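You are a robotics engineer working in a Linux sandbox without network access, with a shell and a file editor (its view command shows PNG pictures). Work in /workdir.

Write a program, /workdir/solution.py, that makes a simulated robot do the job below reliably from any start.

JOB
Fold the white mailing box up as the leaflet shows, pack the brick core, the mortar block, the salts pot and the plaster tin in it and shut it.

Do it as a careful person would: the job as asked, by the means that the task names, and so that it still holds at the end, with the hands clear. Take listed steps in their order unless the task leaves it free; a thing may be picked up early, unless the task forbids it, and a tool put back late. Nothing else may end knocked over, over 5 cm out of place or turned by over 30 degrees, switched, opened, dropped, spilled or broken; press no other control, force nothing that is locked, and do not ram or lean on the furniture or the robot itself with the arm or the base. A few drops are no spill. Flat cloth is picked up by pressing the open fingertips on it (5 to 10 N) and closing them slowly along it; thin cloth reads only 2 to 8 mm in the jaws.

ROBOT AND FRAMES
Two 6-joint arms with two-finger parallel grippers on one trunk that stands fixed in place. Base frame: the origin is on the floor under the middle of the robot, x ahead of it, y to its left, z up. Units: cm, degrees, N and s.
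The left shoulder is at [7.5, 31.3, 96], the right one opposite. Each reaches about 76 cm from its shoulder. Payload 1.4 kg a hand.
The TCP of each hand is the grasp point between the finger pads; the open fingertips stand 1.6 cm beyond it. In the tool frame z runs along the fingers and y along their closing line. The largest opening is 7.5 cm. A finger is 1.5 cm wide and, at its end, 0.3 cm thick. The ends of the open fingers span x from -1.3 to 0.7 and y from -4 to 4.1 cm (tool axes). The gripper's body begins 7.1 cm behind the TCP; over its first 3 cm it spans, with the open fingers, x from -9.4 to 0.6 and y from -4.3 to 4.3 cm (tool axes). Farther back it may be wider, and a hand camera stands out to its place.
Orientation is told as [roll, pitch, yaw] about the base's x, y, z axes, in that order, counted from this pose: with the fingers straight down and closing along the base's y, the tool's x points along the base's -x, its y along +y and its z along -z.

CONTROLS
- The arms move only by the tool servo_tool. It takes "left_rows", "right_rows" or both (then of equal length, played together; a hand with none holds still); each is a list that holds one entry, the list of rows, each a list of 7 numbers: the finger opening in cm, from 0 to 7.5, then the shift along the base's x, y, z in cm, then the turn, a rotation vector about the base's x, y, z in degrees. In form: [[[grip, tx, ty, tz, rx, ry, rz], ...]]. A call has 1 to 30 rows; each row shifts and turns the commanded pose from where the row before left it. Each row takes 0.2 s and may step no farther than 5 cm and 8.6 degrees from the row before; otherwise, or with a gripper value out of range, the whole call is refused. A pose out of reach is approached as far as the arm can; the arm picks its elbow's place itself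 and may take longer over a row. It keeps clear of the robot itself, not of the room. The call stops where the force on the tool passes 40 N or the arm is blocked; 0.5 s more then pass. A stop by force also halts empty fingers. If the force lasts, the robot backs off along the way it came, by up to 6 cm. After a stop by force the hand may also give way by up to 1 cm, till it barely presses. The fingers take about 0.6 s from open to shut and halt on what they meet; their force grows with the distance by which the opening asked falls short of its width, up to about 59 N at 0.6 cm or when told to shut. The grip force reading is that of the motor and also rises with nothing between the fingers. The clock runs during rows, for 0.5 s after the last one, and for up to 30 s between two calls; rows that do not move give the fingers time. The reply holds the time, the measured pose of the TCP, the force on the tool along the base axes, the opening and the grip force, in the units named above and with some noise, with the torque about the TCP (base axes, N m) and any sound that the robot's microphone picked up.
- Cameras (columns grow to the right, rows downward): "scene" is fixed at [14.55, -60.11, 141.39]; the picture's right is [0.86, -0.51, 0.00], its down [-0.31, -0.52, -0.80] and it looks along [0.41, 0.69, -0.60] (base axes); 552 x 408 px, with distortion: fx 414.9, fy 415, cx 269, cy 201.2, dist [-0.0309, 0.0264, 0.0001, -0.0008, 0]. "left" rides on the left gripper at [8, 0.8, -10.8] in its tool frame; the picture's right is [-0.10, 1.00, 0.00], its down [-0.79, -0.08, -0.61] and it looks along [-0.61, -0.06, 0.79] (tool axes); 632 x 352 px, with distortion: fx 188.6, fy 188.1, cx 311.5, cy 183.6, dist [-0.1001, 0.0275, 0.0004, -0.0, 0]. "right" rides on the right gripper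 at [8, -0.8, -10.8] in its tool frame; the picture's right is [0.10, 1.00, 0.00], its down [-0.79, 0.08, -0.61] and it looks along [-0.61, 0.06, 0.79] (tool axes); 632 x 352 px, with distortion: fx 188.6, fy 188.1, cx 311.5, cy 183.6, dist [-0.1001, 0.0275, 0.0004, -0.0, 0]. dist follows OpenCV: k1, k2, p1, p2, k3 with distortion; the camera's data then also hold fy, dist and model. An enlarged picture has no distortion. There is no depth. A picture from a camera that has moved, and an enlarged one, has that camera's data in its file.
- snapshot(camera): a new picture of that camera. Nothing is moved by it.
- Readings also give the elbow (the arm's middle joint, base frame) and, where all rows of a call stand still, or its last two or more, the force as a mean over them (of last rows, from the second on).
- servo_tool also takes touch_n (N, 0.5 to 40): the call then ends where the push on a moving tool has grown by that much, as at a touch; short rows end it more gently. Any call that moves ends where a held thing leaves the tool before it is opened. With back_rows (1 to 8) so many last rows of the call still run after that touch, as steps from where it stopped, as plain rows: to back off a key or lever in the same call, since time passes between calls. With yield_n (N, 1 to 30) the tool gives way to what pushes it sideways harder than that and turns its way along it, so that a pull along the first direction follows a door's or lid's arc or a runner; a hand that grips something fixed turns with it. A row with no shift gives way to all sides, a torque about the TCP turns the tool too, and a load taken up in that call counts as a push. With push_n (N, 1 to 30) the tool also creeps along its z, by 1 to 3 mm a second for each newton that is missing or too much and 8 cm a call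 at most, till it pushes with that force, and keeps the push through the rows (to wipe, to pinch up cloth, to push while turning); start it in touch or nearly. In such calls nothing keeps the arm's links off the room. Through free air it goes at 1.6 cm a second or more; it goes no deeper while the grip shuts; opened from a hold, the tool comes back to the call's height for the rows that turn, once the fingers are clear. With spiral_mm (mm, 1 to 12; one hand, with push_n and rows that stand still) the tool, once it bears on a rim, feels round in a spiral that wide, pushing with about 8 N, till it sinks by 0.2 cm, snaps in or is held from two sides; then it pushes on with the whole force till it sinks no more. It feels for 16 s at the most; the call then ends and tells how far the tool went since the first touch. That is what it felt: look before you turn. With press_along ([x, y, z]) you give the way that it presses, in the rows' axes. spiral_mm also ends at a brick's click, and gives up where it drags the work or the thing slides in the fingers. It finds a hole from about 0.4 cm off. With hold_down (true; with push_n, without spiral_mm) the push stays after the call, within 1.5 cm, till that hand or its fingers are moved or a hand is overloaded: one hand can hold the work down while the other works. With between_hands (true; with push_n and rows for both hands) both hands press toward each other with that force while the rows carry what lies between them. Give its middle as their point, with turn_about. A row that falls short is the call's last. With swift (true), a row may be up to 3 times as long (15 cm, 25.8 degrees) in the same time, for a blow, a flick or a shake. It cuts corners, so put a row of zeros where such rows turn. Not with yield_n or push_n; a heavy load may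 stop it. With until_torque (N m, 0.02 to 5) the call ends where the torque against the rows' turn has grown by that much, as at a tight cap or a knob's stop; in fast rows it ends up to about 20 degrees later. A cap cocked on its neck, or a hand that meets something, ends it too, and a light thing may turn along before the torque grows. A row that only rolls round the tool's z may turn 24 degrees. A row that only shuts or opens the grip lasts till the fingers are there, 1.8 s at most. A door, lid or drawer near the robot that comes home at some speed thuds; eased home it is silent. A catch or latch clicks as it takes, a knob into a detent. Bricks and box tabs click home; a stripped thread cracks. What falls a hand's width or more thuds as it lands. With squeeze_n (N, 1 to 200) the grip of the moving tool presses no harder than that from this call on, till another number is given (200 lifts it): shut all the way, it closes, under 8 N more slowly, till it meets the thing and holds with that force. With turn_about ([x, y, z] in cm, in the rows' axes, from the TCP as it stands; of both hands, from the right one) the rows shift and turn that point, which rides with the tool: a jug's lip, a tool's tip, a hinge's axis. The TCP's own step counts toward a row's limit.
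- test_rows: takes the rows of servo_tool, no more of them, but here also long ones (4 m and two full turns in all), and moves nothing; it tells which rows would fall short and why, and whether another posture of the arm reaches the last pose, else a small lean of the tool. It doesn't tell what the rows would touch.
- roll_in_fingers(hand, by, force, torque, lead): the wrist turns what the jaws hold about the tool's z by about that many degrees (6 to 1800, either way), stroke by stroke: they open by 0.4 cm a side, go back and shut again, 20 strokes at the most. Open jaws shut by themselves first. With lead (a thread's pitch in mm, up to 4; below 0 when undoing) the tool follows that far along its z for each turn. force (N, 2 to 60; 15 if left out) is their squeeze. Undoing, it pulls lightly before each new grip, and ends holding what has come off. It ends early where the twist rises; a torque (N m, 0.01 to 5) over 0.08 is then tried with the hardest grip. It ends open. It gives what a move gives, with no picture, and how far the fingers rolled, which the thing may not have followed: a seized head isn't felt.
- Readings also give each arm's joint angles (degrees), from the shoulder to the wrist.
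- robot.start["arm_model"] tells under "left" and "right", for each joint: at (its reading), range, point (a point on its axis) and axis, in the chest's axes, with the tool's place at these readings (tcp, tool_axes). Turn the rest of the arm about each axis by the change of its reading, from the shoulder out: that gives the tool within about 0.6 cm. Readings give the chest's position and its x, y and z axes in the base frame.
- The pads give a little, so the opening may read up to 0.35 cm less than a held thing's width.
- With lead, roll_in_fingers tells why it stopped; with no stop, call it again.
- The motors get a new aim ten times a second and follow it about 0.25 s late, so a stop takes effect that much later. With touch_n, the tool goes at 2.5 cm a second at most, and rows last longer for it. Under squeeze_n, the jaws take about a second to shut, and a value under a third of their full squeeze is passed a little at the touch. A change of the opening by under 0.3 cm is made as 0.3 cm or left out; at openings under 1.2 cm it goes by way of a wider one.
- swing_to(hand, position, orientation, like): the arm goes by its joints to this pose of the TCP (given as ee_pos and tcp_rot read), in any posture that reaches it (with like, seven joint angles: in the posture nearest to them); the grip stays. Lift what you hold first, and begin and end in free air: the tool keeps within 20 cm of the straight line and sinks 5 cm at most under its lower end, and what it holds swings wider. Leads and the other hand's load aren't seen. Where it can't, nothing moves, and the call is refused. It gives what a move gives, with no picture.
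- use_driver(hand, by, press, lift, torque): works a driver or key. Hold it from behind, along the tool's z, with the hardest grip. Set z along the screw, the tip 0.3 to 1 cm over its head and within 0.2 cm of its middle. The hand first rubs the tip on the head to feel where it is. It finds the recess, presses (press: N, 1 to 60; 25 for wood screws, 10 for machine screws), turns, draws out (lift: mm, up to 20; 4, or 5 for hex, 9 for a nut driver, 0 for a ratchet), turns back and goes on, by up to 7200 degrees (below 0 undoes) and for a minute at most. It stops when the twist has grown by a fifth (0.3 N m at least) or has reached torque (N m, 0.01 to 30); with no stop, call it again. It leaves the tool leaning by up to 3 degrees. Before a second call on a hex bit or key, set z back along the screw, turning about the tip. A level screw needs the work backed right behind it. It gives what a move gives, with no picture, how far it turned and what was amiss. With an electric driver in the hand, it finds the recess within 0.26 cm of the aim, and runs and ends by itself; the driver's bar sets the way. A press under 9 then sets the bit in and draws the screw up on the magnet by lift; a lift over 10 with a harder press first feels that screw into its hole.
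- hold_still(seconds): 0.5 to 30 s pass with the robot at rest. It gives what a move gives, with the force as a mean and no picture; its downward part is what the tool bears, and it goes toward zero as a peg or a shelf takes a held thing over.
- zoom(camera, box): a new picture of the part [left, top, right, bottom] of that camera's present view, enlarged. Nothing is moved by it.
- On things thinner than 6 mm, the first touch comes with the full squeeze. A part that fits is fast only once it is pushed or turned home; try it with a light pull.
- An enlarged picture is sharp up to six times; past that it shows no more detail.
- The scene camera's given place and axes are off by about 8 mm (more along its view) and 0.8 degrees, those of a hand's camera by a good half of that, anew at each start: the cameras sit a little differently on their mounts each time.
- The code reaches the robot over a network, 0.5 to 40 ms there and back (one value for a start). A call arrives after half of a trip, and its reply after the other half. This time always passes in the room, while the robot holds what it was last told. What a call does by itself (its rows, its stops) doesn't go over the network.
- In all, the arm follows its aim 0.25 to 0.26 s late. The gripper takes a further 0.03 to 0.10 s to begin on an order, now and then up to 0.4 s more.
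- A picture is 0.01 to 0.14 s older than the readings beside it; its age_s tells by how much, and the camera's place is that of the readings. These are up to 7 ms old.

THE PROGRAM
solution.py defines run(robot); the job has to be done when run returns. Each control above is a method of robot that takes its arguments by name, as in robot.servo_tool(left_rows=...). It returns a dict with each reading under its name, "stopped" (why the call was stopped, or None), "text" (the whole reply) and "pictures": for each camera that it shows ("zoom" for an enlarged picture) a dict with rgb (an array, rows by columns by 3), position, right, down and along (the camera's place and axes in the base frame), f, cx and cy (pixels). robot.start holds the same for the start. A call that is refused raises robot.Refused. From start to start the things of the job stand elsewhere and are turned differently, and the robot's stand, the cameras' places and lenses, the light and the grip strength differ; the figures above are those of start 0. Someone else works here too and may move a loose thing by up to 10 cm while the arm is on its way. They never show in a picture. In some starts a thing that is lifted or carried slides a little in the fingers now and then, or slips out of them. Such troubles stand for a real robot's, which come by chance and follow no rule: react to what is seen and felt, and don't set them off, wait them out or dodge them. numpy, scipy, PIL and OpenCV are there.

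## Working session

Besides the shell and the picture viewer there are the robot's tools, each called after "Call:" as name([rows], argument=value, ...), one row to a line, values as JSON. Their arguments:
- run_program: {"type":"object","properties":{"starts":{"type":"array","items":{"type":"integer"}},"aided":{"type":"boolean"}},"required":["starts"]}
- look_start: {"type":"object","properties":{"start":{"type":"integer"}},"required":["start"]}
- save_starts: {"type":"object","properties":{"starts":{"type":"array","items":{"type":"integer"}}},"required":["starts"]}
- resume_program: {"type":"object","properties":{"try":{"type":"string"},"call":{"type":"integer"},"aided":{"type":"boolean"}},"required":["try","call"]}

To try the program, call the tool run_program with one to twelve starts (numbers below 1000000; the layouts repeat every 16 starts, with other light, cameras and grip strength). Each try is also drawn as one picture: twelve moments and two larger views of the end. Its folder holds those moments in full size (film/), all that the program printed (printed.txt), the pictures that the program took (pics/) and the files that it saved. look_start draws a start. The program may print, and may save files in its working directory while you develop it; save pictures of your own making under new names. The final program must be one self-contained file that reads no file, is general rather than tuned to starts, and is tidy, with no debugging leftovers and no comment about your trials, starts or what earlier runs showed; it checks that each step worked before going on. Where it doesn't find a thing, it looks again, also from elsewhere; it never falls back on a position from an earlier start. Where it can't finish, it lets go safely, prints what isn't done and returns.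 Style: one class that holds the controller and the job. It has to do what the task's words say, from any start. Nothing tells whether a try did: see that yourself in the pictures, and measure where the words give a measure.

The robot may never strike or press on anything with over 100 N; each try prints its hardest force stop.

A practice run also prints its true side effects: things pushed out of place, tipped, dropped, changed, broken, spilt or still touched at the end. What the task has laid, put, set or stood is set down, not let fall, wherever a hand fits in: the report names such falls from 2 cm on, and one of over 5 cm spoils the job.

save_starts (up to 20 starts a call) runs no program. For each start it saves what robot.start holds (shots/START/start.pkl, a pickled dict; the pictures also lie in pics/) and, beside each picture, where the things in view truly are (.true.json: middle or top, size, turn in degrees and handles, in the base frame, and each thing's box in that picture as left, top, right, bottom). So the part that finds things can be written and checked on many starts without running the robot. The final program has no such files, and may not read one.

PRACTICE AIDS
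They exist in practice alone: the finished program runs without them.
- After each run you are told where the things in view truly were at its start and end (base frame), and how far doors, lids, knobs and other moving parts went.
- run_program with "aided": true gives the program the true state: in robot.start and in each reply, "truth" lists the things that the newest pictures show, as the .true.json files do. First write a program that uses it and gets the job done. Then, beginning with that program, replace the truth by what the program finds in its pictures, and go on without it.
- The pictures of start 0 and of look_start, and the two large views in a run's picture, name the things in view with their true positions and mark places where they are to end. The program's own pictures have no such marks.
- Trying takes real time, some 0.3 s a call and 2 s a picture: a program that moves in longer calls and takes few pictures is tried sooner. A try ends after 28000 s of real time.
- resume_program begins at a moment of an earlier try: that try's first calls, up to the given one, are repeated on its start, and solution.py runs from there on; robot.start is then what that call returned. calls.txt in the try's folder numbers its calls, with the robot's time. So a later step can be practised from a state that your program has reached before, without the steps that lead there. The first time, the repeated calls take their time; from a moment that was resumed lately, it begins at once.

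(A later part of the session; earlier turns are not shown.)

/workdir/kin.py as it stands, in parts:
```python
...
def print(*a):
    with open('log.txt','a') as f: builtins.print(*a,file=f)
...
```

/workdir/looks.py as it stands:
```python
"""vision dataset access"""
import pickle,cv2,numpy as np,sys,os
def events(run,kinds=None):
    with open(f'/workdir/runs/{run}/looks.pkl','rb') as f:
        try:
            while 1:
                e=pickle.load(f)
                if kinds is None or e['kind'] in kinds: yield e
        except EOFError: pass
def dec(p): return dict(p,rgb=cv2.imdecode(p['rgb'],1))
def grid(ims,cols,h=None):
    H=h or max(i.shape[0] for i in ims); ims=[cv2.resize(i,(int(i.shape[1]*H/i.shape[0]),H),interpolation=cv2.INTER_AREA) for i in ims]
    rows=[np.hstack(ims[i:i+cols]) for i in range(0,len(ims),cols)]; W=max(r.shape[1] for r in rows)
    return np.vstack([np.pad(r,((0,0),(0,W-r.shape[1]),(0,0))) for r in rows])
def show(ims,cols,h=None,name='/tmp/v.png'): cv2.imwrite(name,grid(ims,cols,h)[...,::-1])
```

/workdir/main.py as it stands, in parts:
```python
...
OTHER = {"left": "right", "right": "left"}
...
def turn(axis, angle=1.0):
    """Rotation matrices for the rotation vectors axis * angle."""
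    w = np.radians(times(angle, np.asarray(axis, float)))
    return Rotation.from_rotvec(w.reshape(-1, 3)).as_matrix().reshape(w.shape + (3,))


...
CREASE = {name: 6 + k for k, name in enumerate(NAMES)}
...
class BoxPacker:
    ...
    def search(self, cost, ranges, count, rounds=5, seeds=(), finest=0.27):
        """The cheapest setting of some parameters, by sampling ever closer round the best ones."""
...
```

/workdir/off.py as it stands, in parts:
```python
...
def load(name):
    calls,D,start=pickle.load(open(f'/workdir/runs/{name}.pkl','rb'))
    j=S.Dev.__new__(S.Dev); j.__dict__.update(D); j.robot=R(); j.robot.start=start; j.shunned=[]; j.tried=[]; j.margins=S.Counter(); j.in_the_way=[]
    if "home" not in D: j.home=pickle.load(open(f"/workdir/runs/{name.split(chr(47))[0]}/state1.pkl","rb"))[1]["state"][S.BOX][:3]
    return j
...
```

```bash
cd /workdir && cat recs.py; cat v3.py; cat vd.py
```

```text
import sys,pickle,numpy as np
import main as M
np.set_printoptions(precision=1,suppress=True,linewidth=200)
run,h,a,b=sys.argv[1],sys.argv[2],int(sys.argv[3]),int(sys.argv[4]); names=sys.argv[5:]
with open(f'runs/{run}/rec.pkl','rb') as f:
    try:
        while 1:
            r=pickle.load(f)
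            if a<=r['call']<=b:
                p,R,g,F,wp,wR,wg=r['hands'][h]; box=r['box']; R0=M.turn(M.UP,box[5]); t=r['truth']['white mailing box']
                print(r['call'],'tip',(p+1.6*R[:,2]-box[:3])@R0,'aim',(wp+1.6*wR[:,2]-box[:3])@R0,'z',R[:,2]@R0*10,'F',F@R0,'g',g,'q',M.arm_joints(h,p,R).round(0).astype(int),[round(box[M.CREASE[n]]) for n in names],t['centre'][:2],t['yaw'],t['tilt'])
    except EOFError: pass
"""v3.py run:call ... : estimate (top row) and truth (bottom row)"""
from vd import *
ims=[]
for a in sys.argv[1:]:
    r,c=a.split(':'); r=r.replace('_','_start'); e=ev(r,int(c)); j=ready(e,False)
    ims+=[marked(j,p) for p in j.P.values()]
    for n,v in e['angles'].items(): j.box[S.CREASE[n]]=v
    ims+=[marked(j,p) for p in j.P.values()]
show(ims,len(j.P),300)
"""vision dev helpers"""
import os; os.environ['OMP_NUM_THREADS']=os.environ['OPENBLAS_NUM_THREADS']='1'
from off import S
from looks import *
cv2.setNumThreads(1)
def job_for(e,before=False):
    j=S.BoxPacker.__new__(S.BoxPacker); j.camera_mount=e['mount']; j.state,j.spread=(x.copy() for x in (e['before'] if before else (e['state'],e['spread'])))
    j.places,j.packed,j.headings={},dict(e['packed']),{}; j.held={h:None for h in S.HANDS}; j.random=np.random.default_rng(0); j.clicks=0
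    j.leaflet=(np.eye(3),100*S.X); j.table_hues={c:[] for c in S.CAMERAS}; j.home=np.array([28,0,74.]); return j
def true_angles(e): return {S.PART[k]:t['now'] for k,t in e['truth'].items() if k in S.PART}
def rays_of(j,p,step=2):
    h,w=p['rgb'].shape[:2]; px=np.stack(np.mgrid[:h:step,:w:step][::-1],-1).astype(float)
    K=np.array([[p['f'],0,p['cx']],[0,p.get('fy',p['f']),p['cy']],[0,0,1]])
    xy=cv2.undistortPoints(px.reshape(-1,1,2),K,np.array(p.get('dist',np.zeros(5)),float)).reshape(px.shape)
    eye,view=j.camera_pose(p); return eye,S.unit(np.dstack([xy,np.ones(px.shape[:2])]))@view.T
def draw(j,p,box=None,col=(255,0,0),im=None):
    im=p['rgb'].copy() if im is None else im; eye,view=j.camera_pose(p); F=S.box_frames(j.box if box is None else box)
    P=S.apply(F[0][S.EDGE_OWNER],S.EDGE_POINTS)+F[1][S.EDGE_OWNER]; vis=S.cast(F,eye,S.unit(P-eye))>S.length(P-eye)-0.5
    for x,y in S.project(p,eye,view,P[vis]):
        if abs(x)<2000 and abs(y)<2000: cv2.circle(im,(int(x*8),int(y*8)),8,col,-1,cv2.LINE_AA,3)
    return im
import glob,time
def runs(pat='06[3-6]_*'): return [r.split('/')[1] for r in sorted(glob.glob('runs/'+pat)) if os.path.exists(r+'/looks.pkl')]
def hues(r):
    H={}
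    for e in events(r,('look',)):
        j=job_for(e); j.table_hue=H
        for p in e['pictures']:
            if p['camera'] not in H: j.develop(dec(p))
        if len(H)==3: break
    return H
def leaflet_of(r):
    st=int(r.split('start')[1])%16
    foot={0:(74,4),1:(69,9),2:(61,0),3:(74,2.5),4:(63,-6),5:(76,4),6:(75,4),7:(64.5,16),8:(60,0),9:(65,-4),10:(71,7),11:(69,23),12:(70,0),13:(66,5),14:(73,-7),15:(62,2)}[st]
    return np.eye(3),np.array([foot[0]-2,foot[1],74.])
def prepared(r,e,H,before=True):
    j=job_for(e,before); j.table_hue=H; j.leaflet=leaflet_of(r); j.nearest=LAY[int(r.split('start')[1])%16]-8
    P={p['camera']:j.develop(dec(p)) for p in e['pictures']}; j.photograph=lambda c,close=False: P[c]; j.P=P
    return j
LAY=[47,43,36,50,39,53,51,39,34,35,47,45,45,40,50,44]
S.BoxPacker.note=lambda s,*a: None
def marked(j,p):
    """green matched, red unmatched"""
    eye,view=j.camera_pose(p); ed=j.outline(p,eye,view,S.box_frames(j.box))
    c=j.contrast(p,eye,view,ed,np.linspace(-1,1,9)*(1.5*ed.size+.15)[:,None],.8*ed.size).max(1)
    im=p['rgb'].copy(); im[np.isnan(p['tint'])]//=2
    for (x,y),ok in zip(S.project(p,eye,view,ed.points),c>.18): cv2.circle(im,(int(x*8),int(y*8)),12,(0,200,0) if ok else (255,0,0),-1,cv2.LINE_AA,3)
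    return im
def ev(r,call,kinds=('check','look')):
    for e in events(r,kinds):
        if e['call']==call: return e
def ready(e,before=True):
    j=job_for(e,before); j.table_hues={c:[e['hues'][c]]*5 if c in e['hues'] else [] for c in S.CAMERAS}; j.leaflet=e['leaflet']; j.home=e['home'] if 'home' in e else np.array([e['nearest']+8,0,74]); j.clicks=e['clicks']
    j.P={p['camera']:j.develop(dec(p)) for p in e['pictures']}; return j
```

```bash
cd /workdir && python recs.py 075_start138 left 698 724 back lid flap wing+ wing- | cut -c1-230; python recs.py 075_start138 right 698 724 back lid flap | cut -c1-200; python v3.py 075_138:727
```

```text
698 tip [-0.9  5.2  6.9] aim [-0.7  5.5  6.6] z [ 1.3 -6.2 -7.7] F [ 0.4 -1.  -2.5] g 6.18 q [-26  48  85  14 -21 -53] [90, 53, 57, 95, 93] [53.5, -7.3] 20.0 0
699 tip [-0.9  5.2  6.9] aim [-0.7  5.5  6.6] z [ 1.3 -6.2 -7.7] F [ 0.5 -1.1 -2.5] g 6.18 q [-26  48  85  14 -21 -53] [90, 53, 77, 95, 93] [53.5, -7.3] 20.0 0
700 tip [-0.9  5.2  6.9] aim [-0.7  5.5  6.6] z [ 1.3 -6.2 -7.7] F [ 0.6 -0.8 -3.4] g 6.18 q [-26  47  85  13 -21 -53] [90, 53, 77, 95, 93] [53.5, -7.3] 20.0 0
701 tip [-0.9  5.3  7. ] aim [-0.7  5.5  6.6] z [ 1.2 -6.2 -7.7] F [ 0.9 -1.8 -5. ] g 6.18 q [-25  47  85  14 -21 -53] [90, 52, 86, 95, 93] [53.5, -7.3] 20.0 0
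702 tip [-0.9  5.4  7.3] aim [-0.7  5.5  6.7] z [ 1.2 -6.3 -7.7] F [ 1.3 -3.3 -6.6] g 6.18 q [-25  47  85  14 -22 -53] [90, 49, 105, 95, 93] [53.5, -7.4] 20.0 0
703 tip [-0.9  5.4  7.3] aim [-0.7  5.5  6.7] z [ 1.2 -6.2 -7.7] F [ 1.4 -3.3 -7.7] g 6.18 q [-25  47  85  14 -22 -53] [90, 49, 106, 95, 93] [53.5, -7.4] 20.0 0
704 tip [-0.9  5.3  7.3] aim [-0.7  5.5  6.7] z [ 1.2 -6.2 -7.7] F [ 1.4 -3.1 -8.7] g 6.21 q [-25  47  85  14 -22 -53] [90, 49, 106, 95, 93] [53.5, -7.4] 20.0 0
705 tip [-0.9  5.2  7.3] aim [-0.7  5.5  6.6] z [ 1.2 -6.3 -7.7] F [ 1.4 -3.4 -9.8] g 6.21 q [-25  47  85  14 -22 -53] [90, 50, 112, 95, 93] [53.5, -7.4] 20.0 0
706 tip [-0.8  5.2  7.2] aim [-0.7  5.5  6.6] z [ 1.3 -6.3 -7.7] F [  1.3  -3.  -10.4] g 6.21 q [-25  47  85  14 -22 -53] [90, 52, 113, 95, 93] [53.5, -7.4] 20.0 0
707 tip [-0.8  5.2  7.2] aim [-0.7  5.5  6.6] z [ 1.3 -6.3 -7.7] F [  1.3  -2.9 -11.3] g 6.21 q [-25  47  85  14 -22 -53] [90, 52, 113, 95, 93] [53.5, -7.4] 20.0 0
708 tip [-0.8  4.9  7. ] aim [-0.7  5.3  5.9] z [ 1.1 -6.1 -7.8] F [  1.8  -4.6 -15.7] g 6.56 q [-26  49  81  17 -21 -52] [90, 55, 113, 95, 93] [53.5, -7.4] 20.0 0
709 tip [-0.8  4.9  7.1] aim [-0.7  5.3  5.9] z [ 1.1 -6.1 -7.8] F [  1.7  -4.5 -17.4] g 6.56 q [-26  49  81  17 -21 -52] [90, 55, 113, 95, 93] [53.5, -7.4] 20.0 0
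710 tip [-0.7  4.8  6.9] aim [-0.7  5.3  5.9] z [ 1.1 -6.1 -7.8] F [  1.4  -3.6 -16.6] g 6.56 q [-26  49  81  17 -21 -52] [90, 58, 113, 95, 93] [53.5, -7.4] 20.0 0
711 tip [-0.8  4.7  6.7] aim [-0.7  5.2  5.2] z [ 1.1 -5.9 -8. ] F [  1.4  -3.6 -17.1] g 6.56 q [-26  50  79  20 -20 -52] [90, 61, 112, 95, 93] [53.5, -7.4] 20.0 0
712 tip [-0.7  4.6  6.6] aim [-0.7  5.2  5.2] z [ 1.2 -5.8 -8. ] F [  1.2  -2.6 -16.2] g 6.56 q [-26  50  79  19 -19 -52] [90, 63, 112, 95, 93] [53.5, -7.4] 20.0 0
713 tip [-0.7  4.6  6.5] aim [-0.7  5.2  5.2] z [ 1.2 -5.8 -8. ] F [  1.1  -2.4 -15.3] g 6.56 q [-26  50  79  19 -19 -52] [90, 64, 112, 95, 93] [53.5, -7.4] 20.0 0
714 tip [-0.7  4.6  6.4] aim [-0.7  5.1  5.1] z [ 1.1 -5.5 -8.3] F [  1.2  -2.5 -16.3] g 6.56 q [-27  51  75  24 -18 -52] [90, 66, 97, 95, 93] [53.5, -7.4] 20.0 0
715 tip [-0.7  4.6  6.4] aim [-0.7  5.1  5.1] z [ 1.1 -5.5 -8.3] F [  1.1  -2.5 -16.3] g 6.56 q [-27  51  75  24 -18 -52] [90, 66, 96, 95, 93] [53.5, -7.4] 20.0 0
716 tip [-0.7  4.6  6.4] aim [-0.7  5.1  5.1] z [ 1.1 -5.5 -8.3] F [  1.1  -2.5 -16.4] g 6.56 q [-27  51  75  24 -18 -52] [90, 66, 96, 95, 93] [53.5, -7.4] 20.0 0
717 tip [-0.7  4.8  5.8] aim [-0.7  5.1  4.7] z [ 1.1 -5.  -8.6] F [  0.9  -1.7 -15.3] g 6.56 q [-27  53  72  27 -16 -51] [86, 79, 5, 95, 93] [53.6, -7.4] 20.0 0
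718 tip [-0.7  4.9  4.4] aim [-0.7  5.1  4.7] z [ 1.3 -4.8 -8.7] F [  0.2   0.6 -12.2] g 6.56 q [-28  54  73  27 -14 -51] [88, 92, -23, 95, 93] [53.5, -7.2] 21.0 0
719 tip [-0.7  4.9  4.5] aim [-0.7  5.1  4.7] z [ 1.3 -4.8 -8.7] F [  0.2   0.5 -13.4] g 6.56 q [-28  54  73  27 -14 -51] [88, 92, -19, 95, 93] [53.5, -7.2] 21.0 0
720 tip [-0.7  4.9  4.6] aim [-0.7  5.1  4.4] z [ 1.2 -4.6 -8.8] F [  0.4   1.  -14.6] g 6.56 q [-28  55  70  30 -13 -51] [88, 92, -18, 95, 93] [53.5, -7.2] 21.0 0
721 tip [-0.7  4.9  4.6] aim [-0.7  5.1  4.4] z [ 1.2 -4.5 -8.8] F [  0.5   0.5 -14.2] g 6.56 q [-28  55  69  31 -13 -51] [88, 92, -18, 95, 93] [53.5, -7.2] 21.0 0
723 tip [-0.7 10.8 11.3] aim [-0.7 10.8 11.4] z [ 1.3 -4.4 -8.9] F [ 0.1 -0.2 -0.5] g 6.51 q [-24  41  79  36 -14 -46] [87, 87, 2, 95, 93] [53.5, -7.2] 21.0 0
724 tip [-0.7 10.8 11.3] aim [-0.7 10.8 11.4] z [ 1.3 -4.3 -8.9] F [ 0.1 -0.1 -0.4] g 6.51 q [-24  41  79  36 -14 -47] [86, 79, 4, 95, 93] [53.5, -7.2] 21.0 0
698 tip [ 0.7 -8.6 12. ] aim [ 0.6 -8.2 12.1] z [ 3.2  5.1 -8. ] F [ 0.9  0.8 -0. ] g 0.0 q [ 5 63 39 65 34 -2] [90, 53, 57] [53.5, -7.3] 20.0 0
699 tip [ 0.7 -7.8 10.5] aim [ 0.6 -7.3 11. ] z [ 3.2  5.1 -8. ] F [ 0.6  1.  -0.1] g 0.0 q [ 6 62 44 60 34 -1] [90, 53, 77] [53.5, -7.3] 20.0 0
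700 tip [ 0.7 -7.9 10.6] aim [ 0.6 -7.3 11. ] z [ 3.2  5.  -8. ] F [-0.   1.4  1.6] g 0.0 q [ 6 61 45 59 34 -1] [90, 53, 77] [53.5, -7.3] 20.0 0
701 tip [ 0.7 -7.2 10.2] aim [ 0.6 -6.8 10.4] z [ 3.2  5.1 -8. ] F [0.2 3.2 1.8] g 0.0 q [ 7 61 47 57 35 -1] [90, 52, 86] [53.5, -7.3] 20.0 0
702 tip [ 0.7 -5.7 10.1] aim [ 0.6 -6.1 10.2] z [ 3.1  5.3 -7.9] F [0.1 3.5 2.9] g 0.0 q [ 8 60 48 56 35  0] [90, 49, 105] [53.5, -7.4] 20.0 0
703 tip [ 0.7 -5.6 10.1] aim [ 0.6 -6.1 10.2] z [ 3.1  5.3 -7.9] F [0.  2.8 2.4] g 0.0 q [ 8 60 48 56 35  0] [90, 49, 106] [53.5, -7.4] 20.0 0
704 tip [ 0.7 -5.6 10.1] aim [ 0.6 -6.1 10.2] z [ 3.1  5.3 -7.9] F [-0.3  2.1  2.5] g 0.0 q [ 8 60 49 56 35  1] [90, 49, 106] [53.5, -7.4] 20.0 0
705 tip [ 0.7 -5.2  9.6] aim [ 0.6 -5.4  9.6] z [ 3.2  5.3 -7.9] F [-0.1  2.8  1.5] g 0.0 q [ 9 60 51 53 35  1] [90, 50, 112] [53.5, -7.4] 20.0 0
706 tip [ 0.7 -5.2  9.5] aim [ 0.6 -5.4  9.6] z [ 3.2  5.3 -7.9] F [-0.6  2.5  1.8] g 0.0 q [ 9 60 52 53 35  1] [90, 52, 113] [53.5, -7.4] 20.0 0
707 tip [ 0.7 -5.3  9.4] aim [ 0.6 -5.4  9.6] z [ 3.2  5.3 -7.9] F [-0.6  2.4  2.1] g 0.0 q [ 9 60 52 53 35  1] [90, 52, 113] [53.5, -7.4] 20.0 0
708 tip [ 0.6 -5.7  8.3] aim [ 0.6 -5.8  8.5] z [ 3.2  5.2 -7.9] F [-0.5  2.4  3.3] g 0.0 q [ 8 60 52 52 35  1] [90, 55, 113] [53.5, -7.4] 20.0 0
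709 tip [ 0.6 -5.7  8.3] aim [ 0.6 -5.8  8.5] z [ 3.2  5.2 -7.9] F [-0.5  2.3  3.6] g 0.0 q [ 8 60 52 52 34  1] [90, 55, 113] [53.5, -7.4] 20.0 0
710 tip [ 0.7 -5.8  7.8] aim [ 0.6 -5.8  8.5] z [ 3.2  5.2 -7.9] F [-0.7  2.4  3.9] g 0.0 q [ 8 61 52 51 34  0] [90, 58, 113] [53.5, -7.4] 20.0 0
711 tip [ 0.7 -6.   7. ] aim [ 0.6 -6.3  6.7] z [ 3.2  5.3 -7.9] F [0.2 2.5 3.9] g 0.0 q [ 8 62 53 50 35  0] [90, 61, 112] [53.5, -7.4] 20.0 0
712 tip [ 0.7 -6.1  6.6] aim [ 0.6 -6.3  6.7] z [ 3.2  5.3 -7.9] F [-0.3  2.2  2.8] g 0.0 q [ 8 62 53 50 35  0] [90, 63, 112] [53.5, -7.4] 20.0 0
713 tip [ 0.7 -6.1  6.4] aim [ 0.6 -6.3  6.7] z [ 3.2  5.3 -7.9] F [-0.3  2.1  2.9] g 0.0 q [ 8 62 53 50 35  0] [90, 64, 112] [53.5, -7.4] 20.0 0
714 tip [ 0.7 -7.5  6.2] aim [ 0.6 -7.   6.8] z [ 3.2  5.1 -8. ] F [-0.3  1.7  3.2] g 0.0 q [ 7 63 52 51 35 -1] [90, 66, 97] [53.5, -7.4] 20.0 0
715 tip [ 0.7 -7.5  6.3] aim [ 0.6 -7.   6.8] z [ 3.2  5.1 -8. ] F [-0.1  2.3  4.5] g 0.0 q [ 7 63 51 51 35 -1] [90, 66, 96] [53.5, -7.4] 20.0 0
716 tip [ 0.7 -7.5  6.2] aim [ 0.6 -7.   6.8] z [ 3.2  5.1 -8. ] F [-0.1  2.8  5.5] g 0.0 q [ 7 63 51 51 35 -1] [90, 66, 96] [53.5, -7.4] 20.0 0
717 tip [  0.8 -11.    9.4] aim [ 0.6 -9.7  8. ] z [ 3.5  5.  -7.9] F [1.2 3.6 3. ] g 0.0 q [ 3 63 44 59 35 -4] [86, 79, 5] [53.6, -7.4] 20.0 0
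718 tip [ 0.8 -8.9  9.4] aim [ 0.6 -9.7  8. ] z [ 3.3  5.5 -7.7] F [ 0.7  1.4 -1.2] g 0.0 q [ 4 64 43 59 38 -4] [88, 92, -23] [53.5, -7.2] 21.0 0
719 tip [-0.2 -9.5  7.1] aim [ 0.6 -9.7  8. ] z [ 2.8  5.2 -8. ] F [ 0.7  0.5 -1.1] g 0.0 q [ 4 66 44 60 35 -5] [88, 92, -19] [53.5, -7.2] 21.0 0
720 tip [  1.  -10.8   8.7] aim [  0.6 -11.2   8. ] z [ 3.3  5.3 -7.8] F [ 0.5  0.1 -0.6] g 0.0 q [ 3 67 38 62 37 -6] [88, 92, -18] [53.5, -7.2] 21.0 0
721 tip [  0.6 -11.1   7.8] aim [  0.6 -11.2   8. ] z [ 3.1  5.2 -7.9] F [ 0.7  0.  -1.1] g 0.0 q [ 3 68 38 63 36 -6] [88, 92, -18] [53.5, -7.2] 21.0 0
723 tip [  0.5 -11.2   7.7] aim [  0.6 -11.2   8. ] z [ 3.1  5.2 -8. ] F [ 0.8  0.2 -1.3] g 0.0 q [ 3 68 38 63 36 -6] [87, 87, 2] [53.5, -7.2] 21.0 0
724 tip [  0.5 -11.2  10.4] aim [  0.6 -11.2  11. ] z [ 3.1  5.2 -7.9] F [ 0.2 -0.1  0.2] g 0.0 q [ 2 68 32 69 36 -6] [86, 79, 4] [53.5, -7.2] 21.0 0
```

View /tmp/v.png

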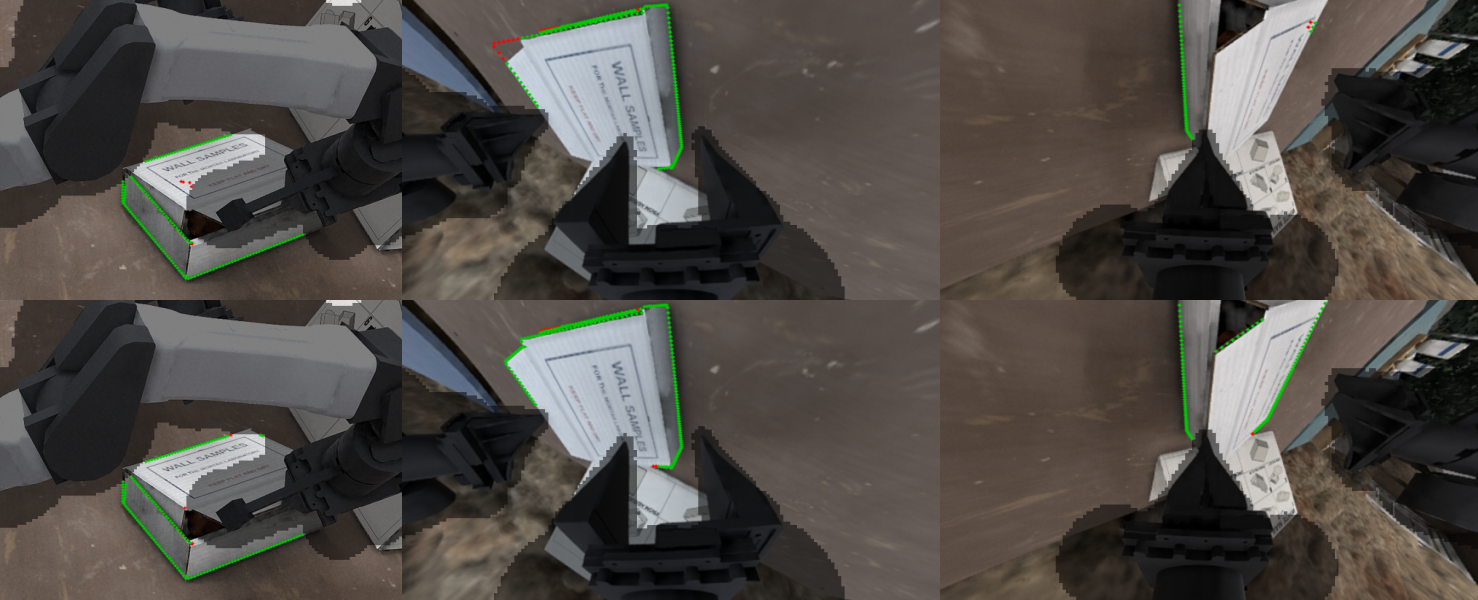

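```bash
cd /workdir && cat > _s.py <<'E'
import sys,pickle,numpy as np,glob,re
import main as M
np.set_printoptions(precision=1,suppress=True,linewidth=200)
for d in sorted(glob.glob('runs/07[45]_*')):
    log=open(d+'/log.txt').read()
    m=re.search(r'== \d+ shut lid call (\d+)',log)
    if not m: continue
    c0=int(m.group(1)); rest=log[m.end():]
    plan=re.findall(r' c\d+ (?:plan|then) (.*)',rest.split('\n==')[0])
    c1=int(re.search(r' c(\d+) seen[^\n]*lid=',rest).group(1))
    R=[]
    with open(d+'/rec.pkl','rb') as f:
        try:
            while 1:
                r=pickle.load(f)
                if c0<=r['call']<=c1: R.append(r)
        except EOFError: pass
    h={'l':'left','r':'right'}[plan[-1].split()[1][0]]; o=M.OTHER[h] if hasattr(M,'OTHER') else ('right' if h=='left' else 'left')
    print(d[5:],plan[-1])
    seq=[]
    for r in R:
        box=r['box']; R0=M.turn(M.UP,box[5]); 
        p,Rr,g,F,wp,wR,wg=r['hands'][h]; p2,R2,g2,F2,wp2,wR2,wg2=r['hands'][o]
        if box[M.CREASE['flap']]>100 or seq:
            a2=(wp2+1.6*wR2[:,2]-box[:3])@R0
            key=tuple(a2.round(1))
            s=f"L{box[M.CREASE['lid']]:.0f}/f{box[M.CREASE['flap']]:.0f} F{-F[2]:.0f} m{p[2]-wp[2]:.1f} v{a2[1]:.1f},{a2[2]:.1f}"
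            if seq and seq[-1][0]==key: seq[-1]=(key,s)
            else: seq.append((key,s))
    print('     ',' | '.join(s for k,s in seq[:7]))
E
python _s.py 2>&1 | cut -c1-250
```

```text
074_start111 3.8 l{place:-1.2 slant:11 flip:0.9 lean:42} r{place:-0.86 aim:58 slant:-12 flip:-0.33}
      L50/f108 F13 m0.9 v-6.1,10.2 | L50/f114 F14 m1.0 v-5.4,9.6 | L56/f116 F15 m1.3 v-5.8,8.5 | L63/f116 F14 m1.4 v-6.3,6.7 | L94/f86 F9 m-0.9 v-7.0,6.8 | L92/f88 F8 m-0.4 v-9.6,8.0 | L95/f85 F-0 m-0.0 v-11.1,8.0
074_start112 3.4 l{place:-1.1 slant:1.6 flip:0.94 lean:46} r{place:-0.066 aim:57 slant:-17 flip:-0.18}
      L68/f105 F-2 m-0.4 v-5.4,9.6 | L68/f108 F-0 m0.4 v-5.8,8.5 | L76/f108 F4 m0.3 v-6.3,6.7 | L87/f91 F5 m-0.5 v-7.0,6.8 | L95/f85 F2 m-0.7 v-9.7,8.0 | L95/f85 F-0 m-0.3 v-11.2,8.0 | L95/f85 F0 m-0.3 v-11.2,11.0
074_start113 3.5 l{place:-0.89 slant:6.6 flip:0.67 lean:48} r{place:0.71 aim:59 slant:-12 flip:-0.89}
      
074_start114 3.6 l{place:-1.2 slant:9.9 flip:0.92 lean:43} r{place:-0.3 aim:59 slant:-9.2 flip:-1}
      L60/f103 F-0 m-0.2 v-6.0,10.2 | L62/f118 F-0 m-0.2 v-5.4,9.6 | L66/f117 F2 m0.4 v-5.8,8.5 | L79/f114 F6 m0.1 v-6.3,6.7 | L94/f86 F-2 m-0.8 v-6.9,6.8 | L94/f86 F-2 m-0.5 v-9.6,8.0 | L94/f85 F-1 m-0.2 v-11.1,8.0
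074_start117 3.4 l{place:0.34 slant:3.1 flip:0.52 lean:50} r{place:0.085 aim:56 slant:-12 flip:-0.074}
      L65/f108 F1 m-0.1 v-5.4,9.6 | L67/f123 F4 m0.4 v-5.8,8.5 | L81/f104 F9 m0.1 v-6.3,6.7 | L95/f85 F-1 m-1.2 v-7.0,6.8 | L95/f85 F-0 m-0.2 v-9.7,8.0 | L95/f85 F-0 m-0.4 v-11.2,8.0 | L95/f85 F-0 m-0.4 v-11.2,11.0
074_start118 3.6 l{place:-0.68 slant:5.8 flip:0.68 lean:44} r{place:0.087 aim:56 slant:-13 flip:-0.69}
      L59/f103 F2 m-0.0 v-6.1,10.2 | L61/f116 F2 m0.0 v-5.4,9.6 | L67/f115 F5 m0.2 v-5.8,8.5 | L77/f108 F7 m0.3 v-6.3,6.7 | L92/f88 F-1 m-1.0 v-7.0,6.8 | L92/f88 F-0 m-0.4 v-9.7,8.0 | L95/f85 F-0 m-0.1 v-11.2,8.0
074_start121 3.6 l{place:-1.8 slant:9.3 flip:0.51 lean:47} r{place:-0.17 aim:56 slant:-13 flip:-0.31}
      L49/f112 F9 m0.6 v-6.1,10.2 | L52/f118 F11 m0.6 v-5.4,9.6 | L59/f121 F17 m1.0 v-5.8,8.5 | L81/f119 F14 m0.1 v-6.3,6.7 | L95/f85 F7 m-1.1 v-7.0,6.8 | L95/f85 F3 m-0.6 v-9.7,8.0 | L95/f85 F0 m-0.1 v-11.2,8.0
074_start122 3.4 r{place:-0.39 slant:-2.1 flip:-0.27 lean:48} l{place:0.039 aim:57 slant:9 flip:0.2}
      L59/f102 F2 m-0.1 v-6.0,10.2 | L60/f114 F2 m0.0 v-5.4,9.6 | L65/f114 F4 m0.3 v-5.8,8.5 | L74/f112 F6 m0.2 v-6.3,6.7 | L80/f96 F6 m-0.1 v-6.9,6.8 | L95/f85 F3 m-0.7 v-9.6,8.0 | L95/f85 F1 m-0.2 v-11.1,8.0
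074_start124 3.4 l{place:-0.7 slant:4.6 flip:1 lean:49} r{place:-0.19 aim:58 slant:-18 flip:-1}
      L65/f114 F-2 m-0.0 v-5.4,9.6 | L69/f114 F-0 m0.3 v-5.8,8.5 | L75/f112 F2 m0.4 v-6.3,6.7 | L84/f93 F2 m-0.2 v-7.0,6.8 | L95/f85 F-1 m-0.7 v-9.7,8.0 | L95/f85 F-4 m-0.8 v-11.2,8.0 | L95/f85 F-4 m-0.8 v-11.2,11.0
074_start125 3.6 l{place:-0.19 slant:3.8 flip:0.59 lean:49} r{place:-0.0014 aim:57 slant:-5.3 flip:-1}
      L63/f102 F-1 m-0.2 v-6.0,10.2 | L64/f116 F-1 m-0.1 v-5.3,9.6 | L66/f117 F2 m0.5 v-5.8,8.5 | L74/f113 F5 m0.5 v-6.3,6.7 | L95/f85 F-3 m-0.9 v-6.9,6.8 | L95/f85 F-0 m-0.4 v-9.6,8.0 | L95/f85 F-1 m-0.7 v-11.1,8.0
074_start126 3.4 l{place:-0.18 slant:3.8 flip:0.82 lean:49} r{place:0.25 aim:58 slant:-11 flip:-0.33}
      L66/f107 F2 m-0.0 v-5.4,9.6 | L70/f111 F6 m0.3 v-5.8,8.5 | L79/f104 F9 m0.2 v-6.3,6.7 | L95/f85 F0 m-0.8 v-6.9,6.8 | L95/f85 F1 m-0.4 v-9.6,8.0 | L95/f85 F1 m-0.3 v-11.1,8.0 | L95/f85 F1 m-0.4 v-11.1,11.0
075_start128 3.5 l{place:-0.75 slant:2.8 flip:0.3 lean:42} r{place:0.22 aim:57 slant:-7.5 flip:-0.84}
      L63/f109 F0 m-0.1 v-5.3,9.6 | L72/f110 F2 m0.2 v-5.8,8.5 | L76/f107 F4 m0.2 v-6.3,6.7 | L77/f97 F5 m0.2 v-6.9,6.8 | L94/f86 F3 m-0.7 v-9.6,8.0 | L95/f85 F1 m-0.1 v-11.1,8.0 | L95/f85 F1 m-0.1 v-11.1,11.0
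075_start131 3.5 l{place:-0.32 slant:8.1 flip:0.54 lean:43} r{place:-0.18 aim:57 slant:-6 flip:-0.86}
      L60/f102 F1 m-0.1 v-6.0,10.2 | L60/f114 F1 m-0.0 v-5.3,9.6 | L66/f114 F4 m0.4 v-5.8,8.5 | L75/f108 F6 m0.2 v-6.3,6.7 | L90/f89 F-0 m-0.9 v-6.9,6.8 | L90/f89 F1 m-0.4 v-9.6,8.0 | L94/f86 F-1 m-0.1 v-11.1,8.0
075_start132 3.5 l{place:-1.3 slant:3.5 flip:0.13 lean:47} r{place:0.22 aim:59 slant:-9.1 flip:-0.11}
      L48/f108 F6 m0.5 v-6.0,10.2 | L50/f122 F6 m0.5 v-5.4,9.6 | L59/f122 F10 m0.6 v-5.8,8.5 | L79/f114 F10 m-0.0 v-6.3,6.7 | L95/f85 F-0 m-1.2 v-6.9,6.8 | L95/f85 F1 m-0.2 v-9.6,8.0 | L95/f85 F0 m-0.2 v-11.1,8.0
075_start133 4.4 l{place:-3.6 slant:9.4 flip:0.12 lean:50} r{place:-0.49 aim:57 slant:-22 flip:-0.031}
      L61/f103 F1 m-0.2 v-6.2,10.2 | L61/f116 F1 m-0.1 v-5.4,9.6 | L68/f114 F4 m0.3 v-5.9,8.5 | L77/f110 F5 m0.2 v-6.4,6.7 | L79/f97 F6 m0.1 v-7.0,6.9 | L95/f85 F7 m-0.5 v-9.7,8.0 | L95/f85 F0 m-0.1 v-11.2,8.0
075_start134 4.1 l{place:-1 slant:14 flip:0.39 lean:43} r{place:1 aim:56 slant:-16 flip:-0.28}
      L61/f102 F1 m-0.2 v-6.1,10.2 | L63/f116 F1 m-0.0 v-5.4,9.6 | L69/f114 F3 m0.4 v-5.8,8.5 | L77/f110 F6 m0.5 v-6.3,6.7 | L86/f92 F6 m-0.2 v-7.0,6.8 | L95/f85 F7 m-0.4 v-9.7,8.0 | L95/f85 F-0 m-0.3 v-11.2,8.0
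075_start135 3.6 l{place:-0.7 slant:7.6 flip:1 lean:39} r{place:-0.089 aim:59 slant:-16 flip:-0.27}
      L62/f115 F0 m-0.1 v-5.4,9.6 | L64/f116 F3 m0.4 v-5.8,8.5 | L74/f111 F5 m0.3 v-6.3,6.7 | L77/f98 F6 m0.1 v-7.0,6.8 | L95/f85 F4 m-0.6 v-9.7,8.0 | L95/f85 F1 m-0.1 v-11.2,8.0 | L95/f85 F1 m-0.1 v-11.2,11.0
075_start136 3.5 l{place:-0.69 slant:4 flip:1 lean:43} r{place:0.96 aim:57 slant:-8.5 flip:-0.82}
      L67/f109 F-0 m-0.2 v-5.4,9.6 | L70/f110 F2 m0.3 v-5.8,8.5 | L76/f112 F4 m0.4 v-6.3,6.7 | L88/f91 F5 m-0.4 v-6.9,6.8 | L95/f85 F6 m-0.5 v-9.6,8.0 | L95/f85 F0 m-0.4 v-11.1,8.0 | L95/f85 F0 m-0.4 v-11.1,11.0
075_start137 3.4 l{place:-0.13 slant:5.5 flip:0.32 lean:47} r{place:0.016 aim:59 slant:-6.4 flip:-0.2}
      L60/f105 F1 m-0.3 v-6.0,10.2 | L60/f119 F1 m-0.1 v-5.3,9.6 | L61/f119 F6 m0.7 v-5.8,8.5 | L73/f114 F9 m0.4 v-6.3,6.7 | L94/f85 F-2 m-1.4 v-6.9,6.8 | L94/f85 F-1 m-0.0 v-9.6,8.0 | L95/f85 F-0 m-0.5 v-11.1,8.0
075_start138 3.6 l{place:-0.67 slant:7.9 flip:0.36 lean:39} r{place:0.63 aim:57 slant:-19 flip:-0.82}
      L49/f106 F9 m0.7 v-6.1,10.2 | L52/f113 F11 m0.7 v-5.4,9.6 | L58/f113 F17 m1.0 v-5.8,8.5 | L64/f112 F15 m1.2 v-6.3,6.7 | L66/f96 F16 m1.3 v-7.0,6.8 | L92/f-19 F13 m-0.2 v-9.7,8.0 | L87/f2 F0 m-0.1 v-11.2,8.0
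075_start139 3.7 l{place:-0.51 slant:2.7 flip:0.015 lean:50} r{place:-0.18 aim:57 slant:-9.9 flip:-0.8}
      L61/f102 F-0 m-0.2 v-6.1,10.2 | L61/f117 F-0 m-0.2 v-5.4,9.6 | L62/f118 F3 m0.4 v-5.8,8.5 | L74/f112 F5 m0.2 v-6.3,6.7 | L78/f98 F6 m0.0 v-6.9,6.8 | L95/f85 F3 m-0.7 v-9.6,8.0 | L95/f85 F-1 m-0.2 v-11.1,8.0
075_start141 3.7 l{place:-0.52 slant:3.4 flip:0.67 lean:53} r{place:-0.56 aim:58 slant:-5.9 flip:-0.63}
      L60/f101 F1 m-0.0 v-6.0,10.2 | L63/f113 F1 m0.0 v-5.3,9.6 | L68/f112 F3 m0.3 v-5.8,8.5 | L76/f108 F5 m0.2 v-6.3,6.7 | L84/f93 F6 m-0.2 v-6.9,6.8 | L95/f85 F2 m-0.7 v-9.6,8.0 | L95/f85 F-0 m-0.2 v-11.1,8.0
075_start147 3.8 l{place:-1.8 slant:12 flip:0.5 lean:44} r{place:0.67 aim:58 slant:-18 flip:-0.74}
      L50/f113 F5 m0.5 v-6.1,10.2 | L52/f124 F7 m0.5 v-5.4,9.6 | L60/f117 F11 m0.7 v-5.8,8.5 | L82/f116 F11 m-0.1 v-6.3,6.7 | L95/f85 F5 m-1.1 v-7.0,6.8 | L94/f85 F-0 m-0.4 v-9.7,8.0 | L95/f85 F-0 m-0.1 v-11.2,8.0
```

```bash
cd /workdir && cat > _s.py <<'E'
import sys,pickle,numpy as np,glob,re
import main as M
np.set_printoptions(precision=1,suppress=True,linewidth=200)
for d in sorted(glob.glob('runs/07[345]_*')):
    if not glob.glob(d+'/rec.pkl'): continue
    log=open(d+'/log.txt').read()
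    m=re.search(r'== \d+ shut lid call (\d+)',log)
    if not m: continue
    c0=int(m.group(1)); rest=log[m.end():]
    plan=re.findall(r' c\d+ (?:plan|then) (.*)',rest.split('\n==')[0])
    mm=re.search(r' c(\d+) seen[^\n]*lid=',rest)
    if not mm: continue
    c1=int(mm.group(1))
    R=[]
    with open(d+'/rec.pkl','rb') as f:
        try:
            while 1:
                r=pickle.load(f)
                if c0<=r['call']<=c1: R.append(r)
        except EOFError: pass
    h={'l':'left','r':'right'}[plan[-1].split()[1][0]]; o='right' if h=='left' else 'left'
    seq=[]
    for r in R:
        box=r['box']; R0=M.turn(M.UP,box[5]); 
        p,Rr,g,F,wp,wR,wg=r['hands'][h]; p2,R2,g2,F2,wp2,wR2,wg2=r['hands'][o]
        a2=(wp2+1.6*wR2[:,2]-box[:3])@R0
        if (box[M.CREASE['lid']]>40 and a2[2]>11 and abs(a2[1]+8.2)<1 and not seq) or seq:
            key=tuple(a2.round(1)); mi=(p-wp)@R0; m2=(p2-wp2)@R0; f2=F2@R0
            s=f"L{box[M.CREASE['lid']]:.0f}/f{box[M.CREASE['flap']]:.0f} F{-F[2]:.0f} m{mi[1]:.1f},{mi[2]:.1f} t{m2[2]:.1f} f{f2[1]:.0f},{f2[2]:.0f}"
            if seq and seq[-1][0]==key:
                if len(seq)==1: seq[-1]=(key,s)
            else: seq.append((key,s))
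    print(d[5:].replace('_start','_'),' | '.join(s for k,s in seq[:5]))
E
python _s.py 2>&1 | cut -c1-250; sed -n 1,425p src/b_ctrl.py | grep -n "def \|class " 
```

```text
073_100 L58/f66 F0 m-0.5,-0.1 t0.1 f1,-1 | L58/f73 F0 m-0.5,-0.1 t0.1 f2,-2 | L59/f89 F-0 m-0.5,-0.2 t0.0 f3,-2 | L60/f103 F-1 m-0.4,-0.2 t0.1 f4,-2 | L63/f115 F-1 m-0.4,-0.1 t0.1 f5,-2
073_103 L61/f65 F2 m-0.3,0.0 t-0.3 f-1,1 | L61/f71 F1 m-0.2,0.0 t-0.2 f0,-0 | L61/f81 F1 m-0.2,-0.0 t0.1 f2,1 | L62/f100 F1 m-0.2,-0.0 t0.0 f2,1 | L63/f109 F1 m-0.2,0.0 t0.3 f3,-0
073_104 L61/f66 F1 m-0.3,-0.1 t-0.5 f-0,0 | L62/f70 F1 m-0.2,-0.1 t-0.1 f1,-1 | L62/f83 F1 m-0.2,-0.1 t0.1 f2,-0 | L62/f101 F0 m-0.2,-0.1 t-0.0 f3,-0 | L64/f115 F0 m-0.1,-0.1 t0.2 f4,-1
073_105 L62/f66 F3 m-0.2,-0.1 t-0.3 f0,0 | L63/f70 F3 m-0.1,-0.2 t-0.6 f-1,1 | L61/f80 F2 m-0.2,-0.0 t0.3 f1,2 | L61/f100 F1 m-0.2,-0.1 t0.4 f2,1 | L62/f110 F1 m-0.1,-0.0 t0.6 f3,-1
073_107 L60/f66 F0 m-0.3,-0.2 t-0.2 f-0,1 | L62/f74 F0 m-0.3,-0.2 t-0.3 f1,-1 | L61/f78 F-1 m-0.2,-0.3 t0.4 f3,-1 | L62/f101 F-2 m-0.2,-0.3 t0.1 f4,-1 | L62/f115 F-2 m-0.2,-0.3 t0.4 f4,-2
073_110 L50/f57 F3 m-0.5,0.2 t-0.2 f1,-0 | L50/f76 F3 m-0.5,0.2 t-0.5 f2,-1 | L46/f91 F6 m-0.4,0.5 t0.1 f4,1 | L45/f111 F9 m-0.5,0.6 t-0.3 f4,1 | L45/f113 F12 m-0.5,0.7 t0.2 f4,1
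073_96 L55/f66 F2 m-0.1,0.1 t0.0 f-0,0 | L55/f74 F1 m-0.1,0.1 t0.1 f1,-1 | L56/f88 F2 m-0.1,0.0 t-0.1 f2,-0 | L55/f107 F2 m-0.1,-0.0 t-0.3 f3,1 | L55/f117 F1 m-0.1,0.0 t0.1 f3,0
073_97 L66/f65 F0 m-0.0,-0.4 t-0.1 f-0,0 | L66/f65 F0 m-0.0,-0.4 t-0.4 f-0,0 | L65/f69 F-1 m0.0,-0.3 t0.3 f2,0 | L66/f90 F-1 m0.2,-0.3 t0.2 f3,0 | L67/f103 F-1 m0.2,-0.3 t0.3 f3,-1
073_99 L58/f65 F2 m-0.3,-0.1 t-0.6 f-1,1 | L59/f76 F2 m-0.3,-0.1 t-0.5 f0,0 | L59/f86 F2 m-0.2,-0.1 t0.3 f1,1 | L60/f103 F1 m-0.2,-0.1 t0.4 f2,0 | L62/f114 F1 m-0.2,-0.0 t0.5 f3,-1
074_111 L55/f56 F3 m-0.4,0.4 t-0.5 f1,1 | L55/f77 F3 m-0.4,0.4 t-0.9 f1,2 | L52/f88 F8 m-0.4,0.8 t-0.2 f4,4 | L50/f109 F13 m-0.5,0.9 t-0.6 f4,6 | L50/f109 F14 m-0.4,1.0 t-0.0 f4,6
074_112 L68/f66 F0 m-0.3,-0.5 t-0.1 f0,0 | L68/f66 F0 m-0.3,-0.5 t0.1 f1,-1 | L66/f77 F-1 m-0.3,-0.3 t-0.0 f2,-1 | L68/f93 F-2 m-0.2,-0.4 t-0.1 f4,-1 | L68/f105 F-2 m-0.1,-0.4 t0.4 f5,-2
074_113 L71/f60 F3 m-1.4,2.0 t-0.3 f-0,1 | L71/f60 F3 m-1.4,2.0 t-0.3 f-1,2 | L55/f59 F-1 m-0.2,-0.2 t-0.7 f-2,4
074_114 L60/f64 F0 m-0.4,-0.1 t-0.0 f0,-1 | L61/f71 F-0 m-0.4,-0.1 t-0.1 f0,-1 | L60/f86 F-0 m-0.3,-0.1 t0.0 f2,0 | L60/f103 F-0 m-0.2,-0.2 t-0.0 f3,-0 | L62/f118 F-0 m-0.3,-0.2 t0.2 f4,-1
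074_117 L62/f66 F2 m-0.2,-0.2 t-0.3 f-1,1 | L62/f67 F2 m-0.2,-0.2 t-0.5 f-1,1 | L62/f72 F1 m-0.1,-0.1 t0.2 f1,2 | L62/f94 F1 m-0.2,-0.2 t0.3 f2,0 | L63/f108 F1 m-0.1,-0.1 t0.6 f4,-1
074_118 L57/f65 F2 m-0.2,0.1 t0.1 f0,-0 | L58/f74 F1 m-0.2,0.1 t-0.1 f1,-1 | L58/f87 F2 m-0.2,0.1 t0.1 f2,0 | L59/f103 F2 m-0.2,-0.0 t0.1 f3,-0 | L61/f116 F2 m-0.1,0.0 t0.2 f3,-0
074_121 L55/f59 F4 m-0.2,0.1 t-0.5 f1,1 | L55/f76 F4 m-0.2,0.1 t-0.5 f2,0 | L50/f95 F6 m-0.2,0.5 t0.1 f4,3 | L49/f112 F7 m-0.2,0.6 t0.0 f3,3 | L51/f118 F10 m-0.3,0.6 t0.1 f3,1
074_122 L58/f66 F3 m-0.1,0.1 t-0.1 f-0,1 | L58/f73 F3 m-0.1,0.1 t-0.1 f0,-0 | L58/f86 F2 m-0.1,0.0 t0.0 f2,0 | L59/f102 F2 m-0.1,-0.1 t0.3 f2,0 | L60/f114 F2 m-0.1,0.0 t0.3 f3,-1
074_124 L62/f67 F-0 m-0.4,-0.5 t0.2 f0,-0 | L62/f67 F-0 m-0.4,-0.5 t0.0 f0,0 | L65/f80 F-3 m-0.6,0.1 t0.1 f2,-1 | L69/f95 F-2 m-0.3,-0.1 t0.0 f3,-1 | L65/f114 F-2 m-0.3,-0.0 t0.3 f4,-1
074_125 L64/f61 F1 m-0.3,-0.5 t0.1 f0,0 | L64/f61 F0 m-0.3,-0.5 t-0.3 f-0,1 | L62/f76 F-1 m-0.4,-0.1 t0.2 f1,-1 | L63/f102 F-1 m-0.3,-0.2 t0.1 f2,-1 | L64/f116 F-1 m-0.3,-0.1 t-0.1 f3,-1
074_126 L59/f66 F3 m-0.2,0.1 t-0.2 f0,0 | L59/f76 F3 m-0.2,0.1 t-0.2 f1,-1 | L59/f91 F3 m-0.1,0.0 t-0.2 f2,0 | L62/f99 F3 m-0.1,-0.1 t0.8 f3,-0 | L66/f107 F2 m-0.1,-0.0 t-0.2 f3,-1
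075_128 L61/f65 F1 m-0.1,-0.2 t-0.0 f0,-0 | L62/f68 F1 m-0.1,-0.2 t-0.2 f-0,0 | L62/f75 F1 m-0.1,-0.2 t0.3 f2,-1 | L63/f96 F0 m0.0,-0.2 t0.1 f2,-1 | L63/f109 F0 m0.1,-0.1 t0.3 f3,-2
075_131 L59/f65 F1 m-0.2,-0.1 t-0.3 f-0,0 | L59/f71 F1 m-0.2,-0.1 t-0.2 f-0,0 | L59/f83 F1 m-0.2,-0.1 t0.1 f1,1 | L60/f102 F1 m-0.2,-0.1 t0.3 f2,0 | L60/f114 F1 m-0.2,-0.0 t0.2 f2,-0
075_132 L54/f60 F3 m-0.3,0.1 t-0.2 f1,-1 | L54/f80 F3 m-0.3,0.1 t-0.5 f1,0 | L50/f98 F5 m-0.1,0.4 t0.2 f3,2 | L48/f108 F6 m-0.1,0.5 t0.3 f4,1 | L50/f122 F6 m-0.1,0.5 t0.1 f3,2
075_133 L60/f66 F2 m-0.3,-0.0 t0.1 f-0,-0 | L60/f68 F2 m-0.3,-0.0 t-0.1 f-0,1 | L60/f83 F1 m-0.3,-0.1 t0.1 f1,1 | L61/f103 F1 m-0.3,-0.2 t-0.2 f2,1 | L61/f116 F1 m-0.2,-0.1 t0.2 f3,0
075_134 L58/f65 F1 m-0.3,0.0 t0.2 f0,-0 | L58/f68 F1 m-0.2,-0.0 t0.2 f1,-1 | L59/f83 F1 m-0.2,-0.1 t0.2 f2,-1 | L61/f102 F1 m-0.1,-0.2 t-0.0 f3,-1 | L63/f116 F1 m-0.2,-0.0 t0.1 f4,-1
075_135 L60/f66 F1 m-0.2,-0.1 t-0.0 f-0,0 | L60/f67 F1 m-0.2,-0.1 t0.1 f0,0 | L61/f82 F1 m-0.2,-0.1 t0.2 f2,-0 | L60/f99 F0 m-0.2,-0.2 t0.2 f3,-1 | L62/f115 F0 m-0.2,-0.1 t-0.0 f3,-1
075_136 L65/f66 F1 m-0.2,-0.2 t0.0 f0,-0 | L65/f66 F1 m-0.2,-0.2 t-0.0 f-0,0 | L65/f78 F1 m-0.1,-0.2 t0.1 f2,-1 | L65/f96 F0 m-0.1,-0.2 t0.1 f3,-0 | L67/f109 F-0 m-0.0,-0.2 t0.3 f4,-1
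075_137 L58/f60 F3 m-0.1,-0.1 t-0.2 f-1,1 | L58/f75 F3 m-0.1,-0.1 t-0.2 f-0,0 | L59/f89 F2 m-0.1,-0.2 t-0.2 f1,2 | L60/f105 F1 m-0.0,-0.3 t-0.1 f2,1 | L60/f119 F1 m-0.0,-0.1 t0.3 f2,1
075_138 L53/f57 F3 m-0.3,0.3 t-0.2 f1,-0 | L53/f77 F2 m-0.3,0.3 t-0.4 f1,-0 | L52/f86 F5 m-0.2,0.4 t-0.2 f3,2 | L49/f105 F7 m-0.1,0.6 t-0.1 f3,3 | L50/f112 F10 m-0.2,0.7 t-0.0 f3,2
075_139 L61/f65 F1 m-0.2,-0.2 t-0.5 f-0,1 | L61/f66 F1 m-0.2,-0.2 t-0.2 f-1,1 | L61/f78 F0 m-0.2,-0.1 t0.3 f1,0 | L61/f102 F-0 m-0.2,-0.2 t0.2 f2,-0 | L61/f117 F-0 m-0.2,-0.2 t-0.1 f2,-0
075_141 L58/f65 F1 m-0.2,0.0 t0.4 f-0,1 | L59/f71 F1 m-0.2,-0.0 t0.0 f0,-0 | L59/f82 F1 m-0.2,-0.1 t0.2 f1,0 | L60/f101 F1 m-0.1,-0.0 t0.2 f3,-0 | L63/f113 F1 m-0.2,0.0 t0.0 f3,-0
075_147 L56/f56 F2 m-0.3,0.0 t-0.1 f2,-0 | L56/f74 F2 m-0.3,0.1 t-0.3 f2,-1 | L51/f97 F4 m-0.3,0.4 t0.2 f4,1 | L50/f113 F5 m-0.3,0.5 t0.0 f4,2 | L52/f126 F5 m-0.3,0.5 t0.1 f3,2
2:class BoxPacker:
5:    def __init__(self, robot):
30:    def read_pose(self, hand):
34:    def read_joints(self, hand):
37:    def gap(self, hand):
40:    def wrist_force(self, hand):
43:    def joint_error(self, hand, q, errors):
48:    def true_links(self, hand, q, errors=None):
55:    def true_pose(self, hand, q=None, errors=None):
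59:    def joints_for(self, hand, p, R, force=NONE):
69:    def balls(links, gap, which=slice(None)):
76:    def call(self, control, **arguments):
84:    def take_up(self, hand, p, R):
92:    def play_rows(self, aims, **options):
119:    def send(self, aims, **options):
131:    def recover(self):
150:    def holds(self, hand):
153:    def with_lead(self, hand, q, aim, gaps):
161:    def follow(self, paths, **options):
178:    def miss(self, hand):
184:    def felt(self, hand):
191:    def bearable(self, hand, way):
198:    def settle(self, hand, tolerance=0.12):
211:    def travel(self, hand, way):
222:        def route(bends, t):
226:        def cost(a):
257:    def box(self):
260:    def folded(self, **angles):
267:    def present_balls(self, hand):
273:    def crowding(self, a, b):
281:    def samples(self):
286:    def leaflet_room(self, points):
293:    def strain(self, hand, q, aim, gap, ways, slide=None):
333:    def judge(self, hand, ways, count, slide=None):
344:    def card_strain(self, box, slide):
352:    def shove(self, shift, angle):
361:    def search(self, cost, ranges, count, rounds=5, seeds=(), finest=0.27):
363:        def costs_of(settings):
380:    def choose(self, roles, may_slide=False, like=None, count=200):
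382:        def own(settings, owner):
385:        def cost(settings):
```

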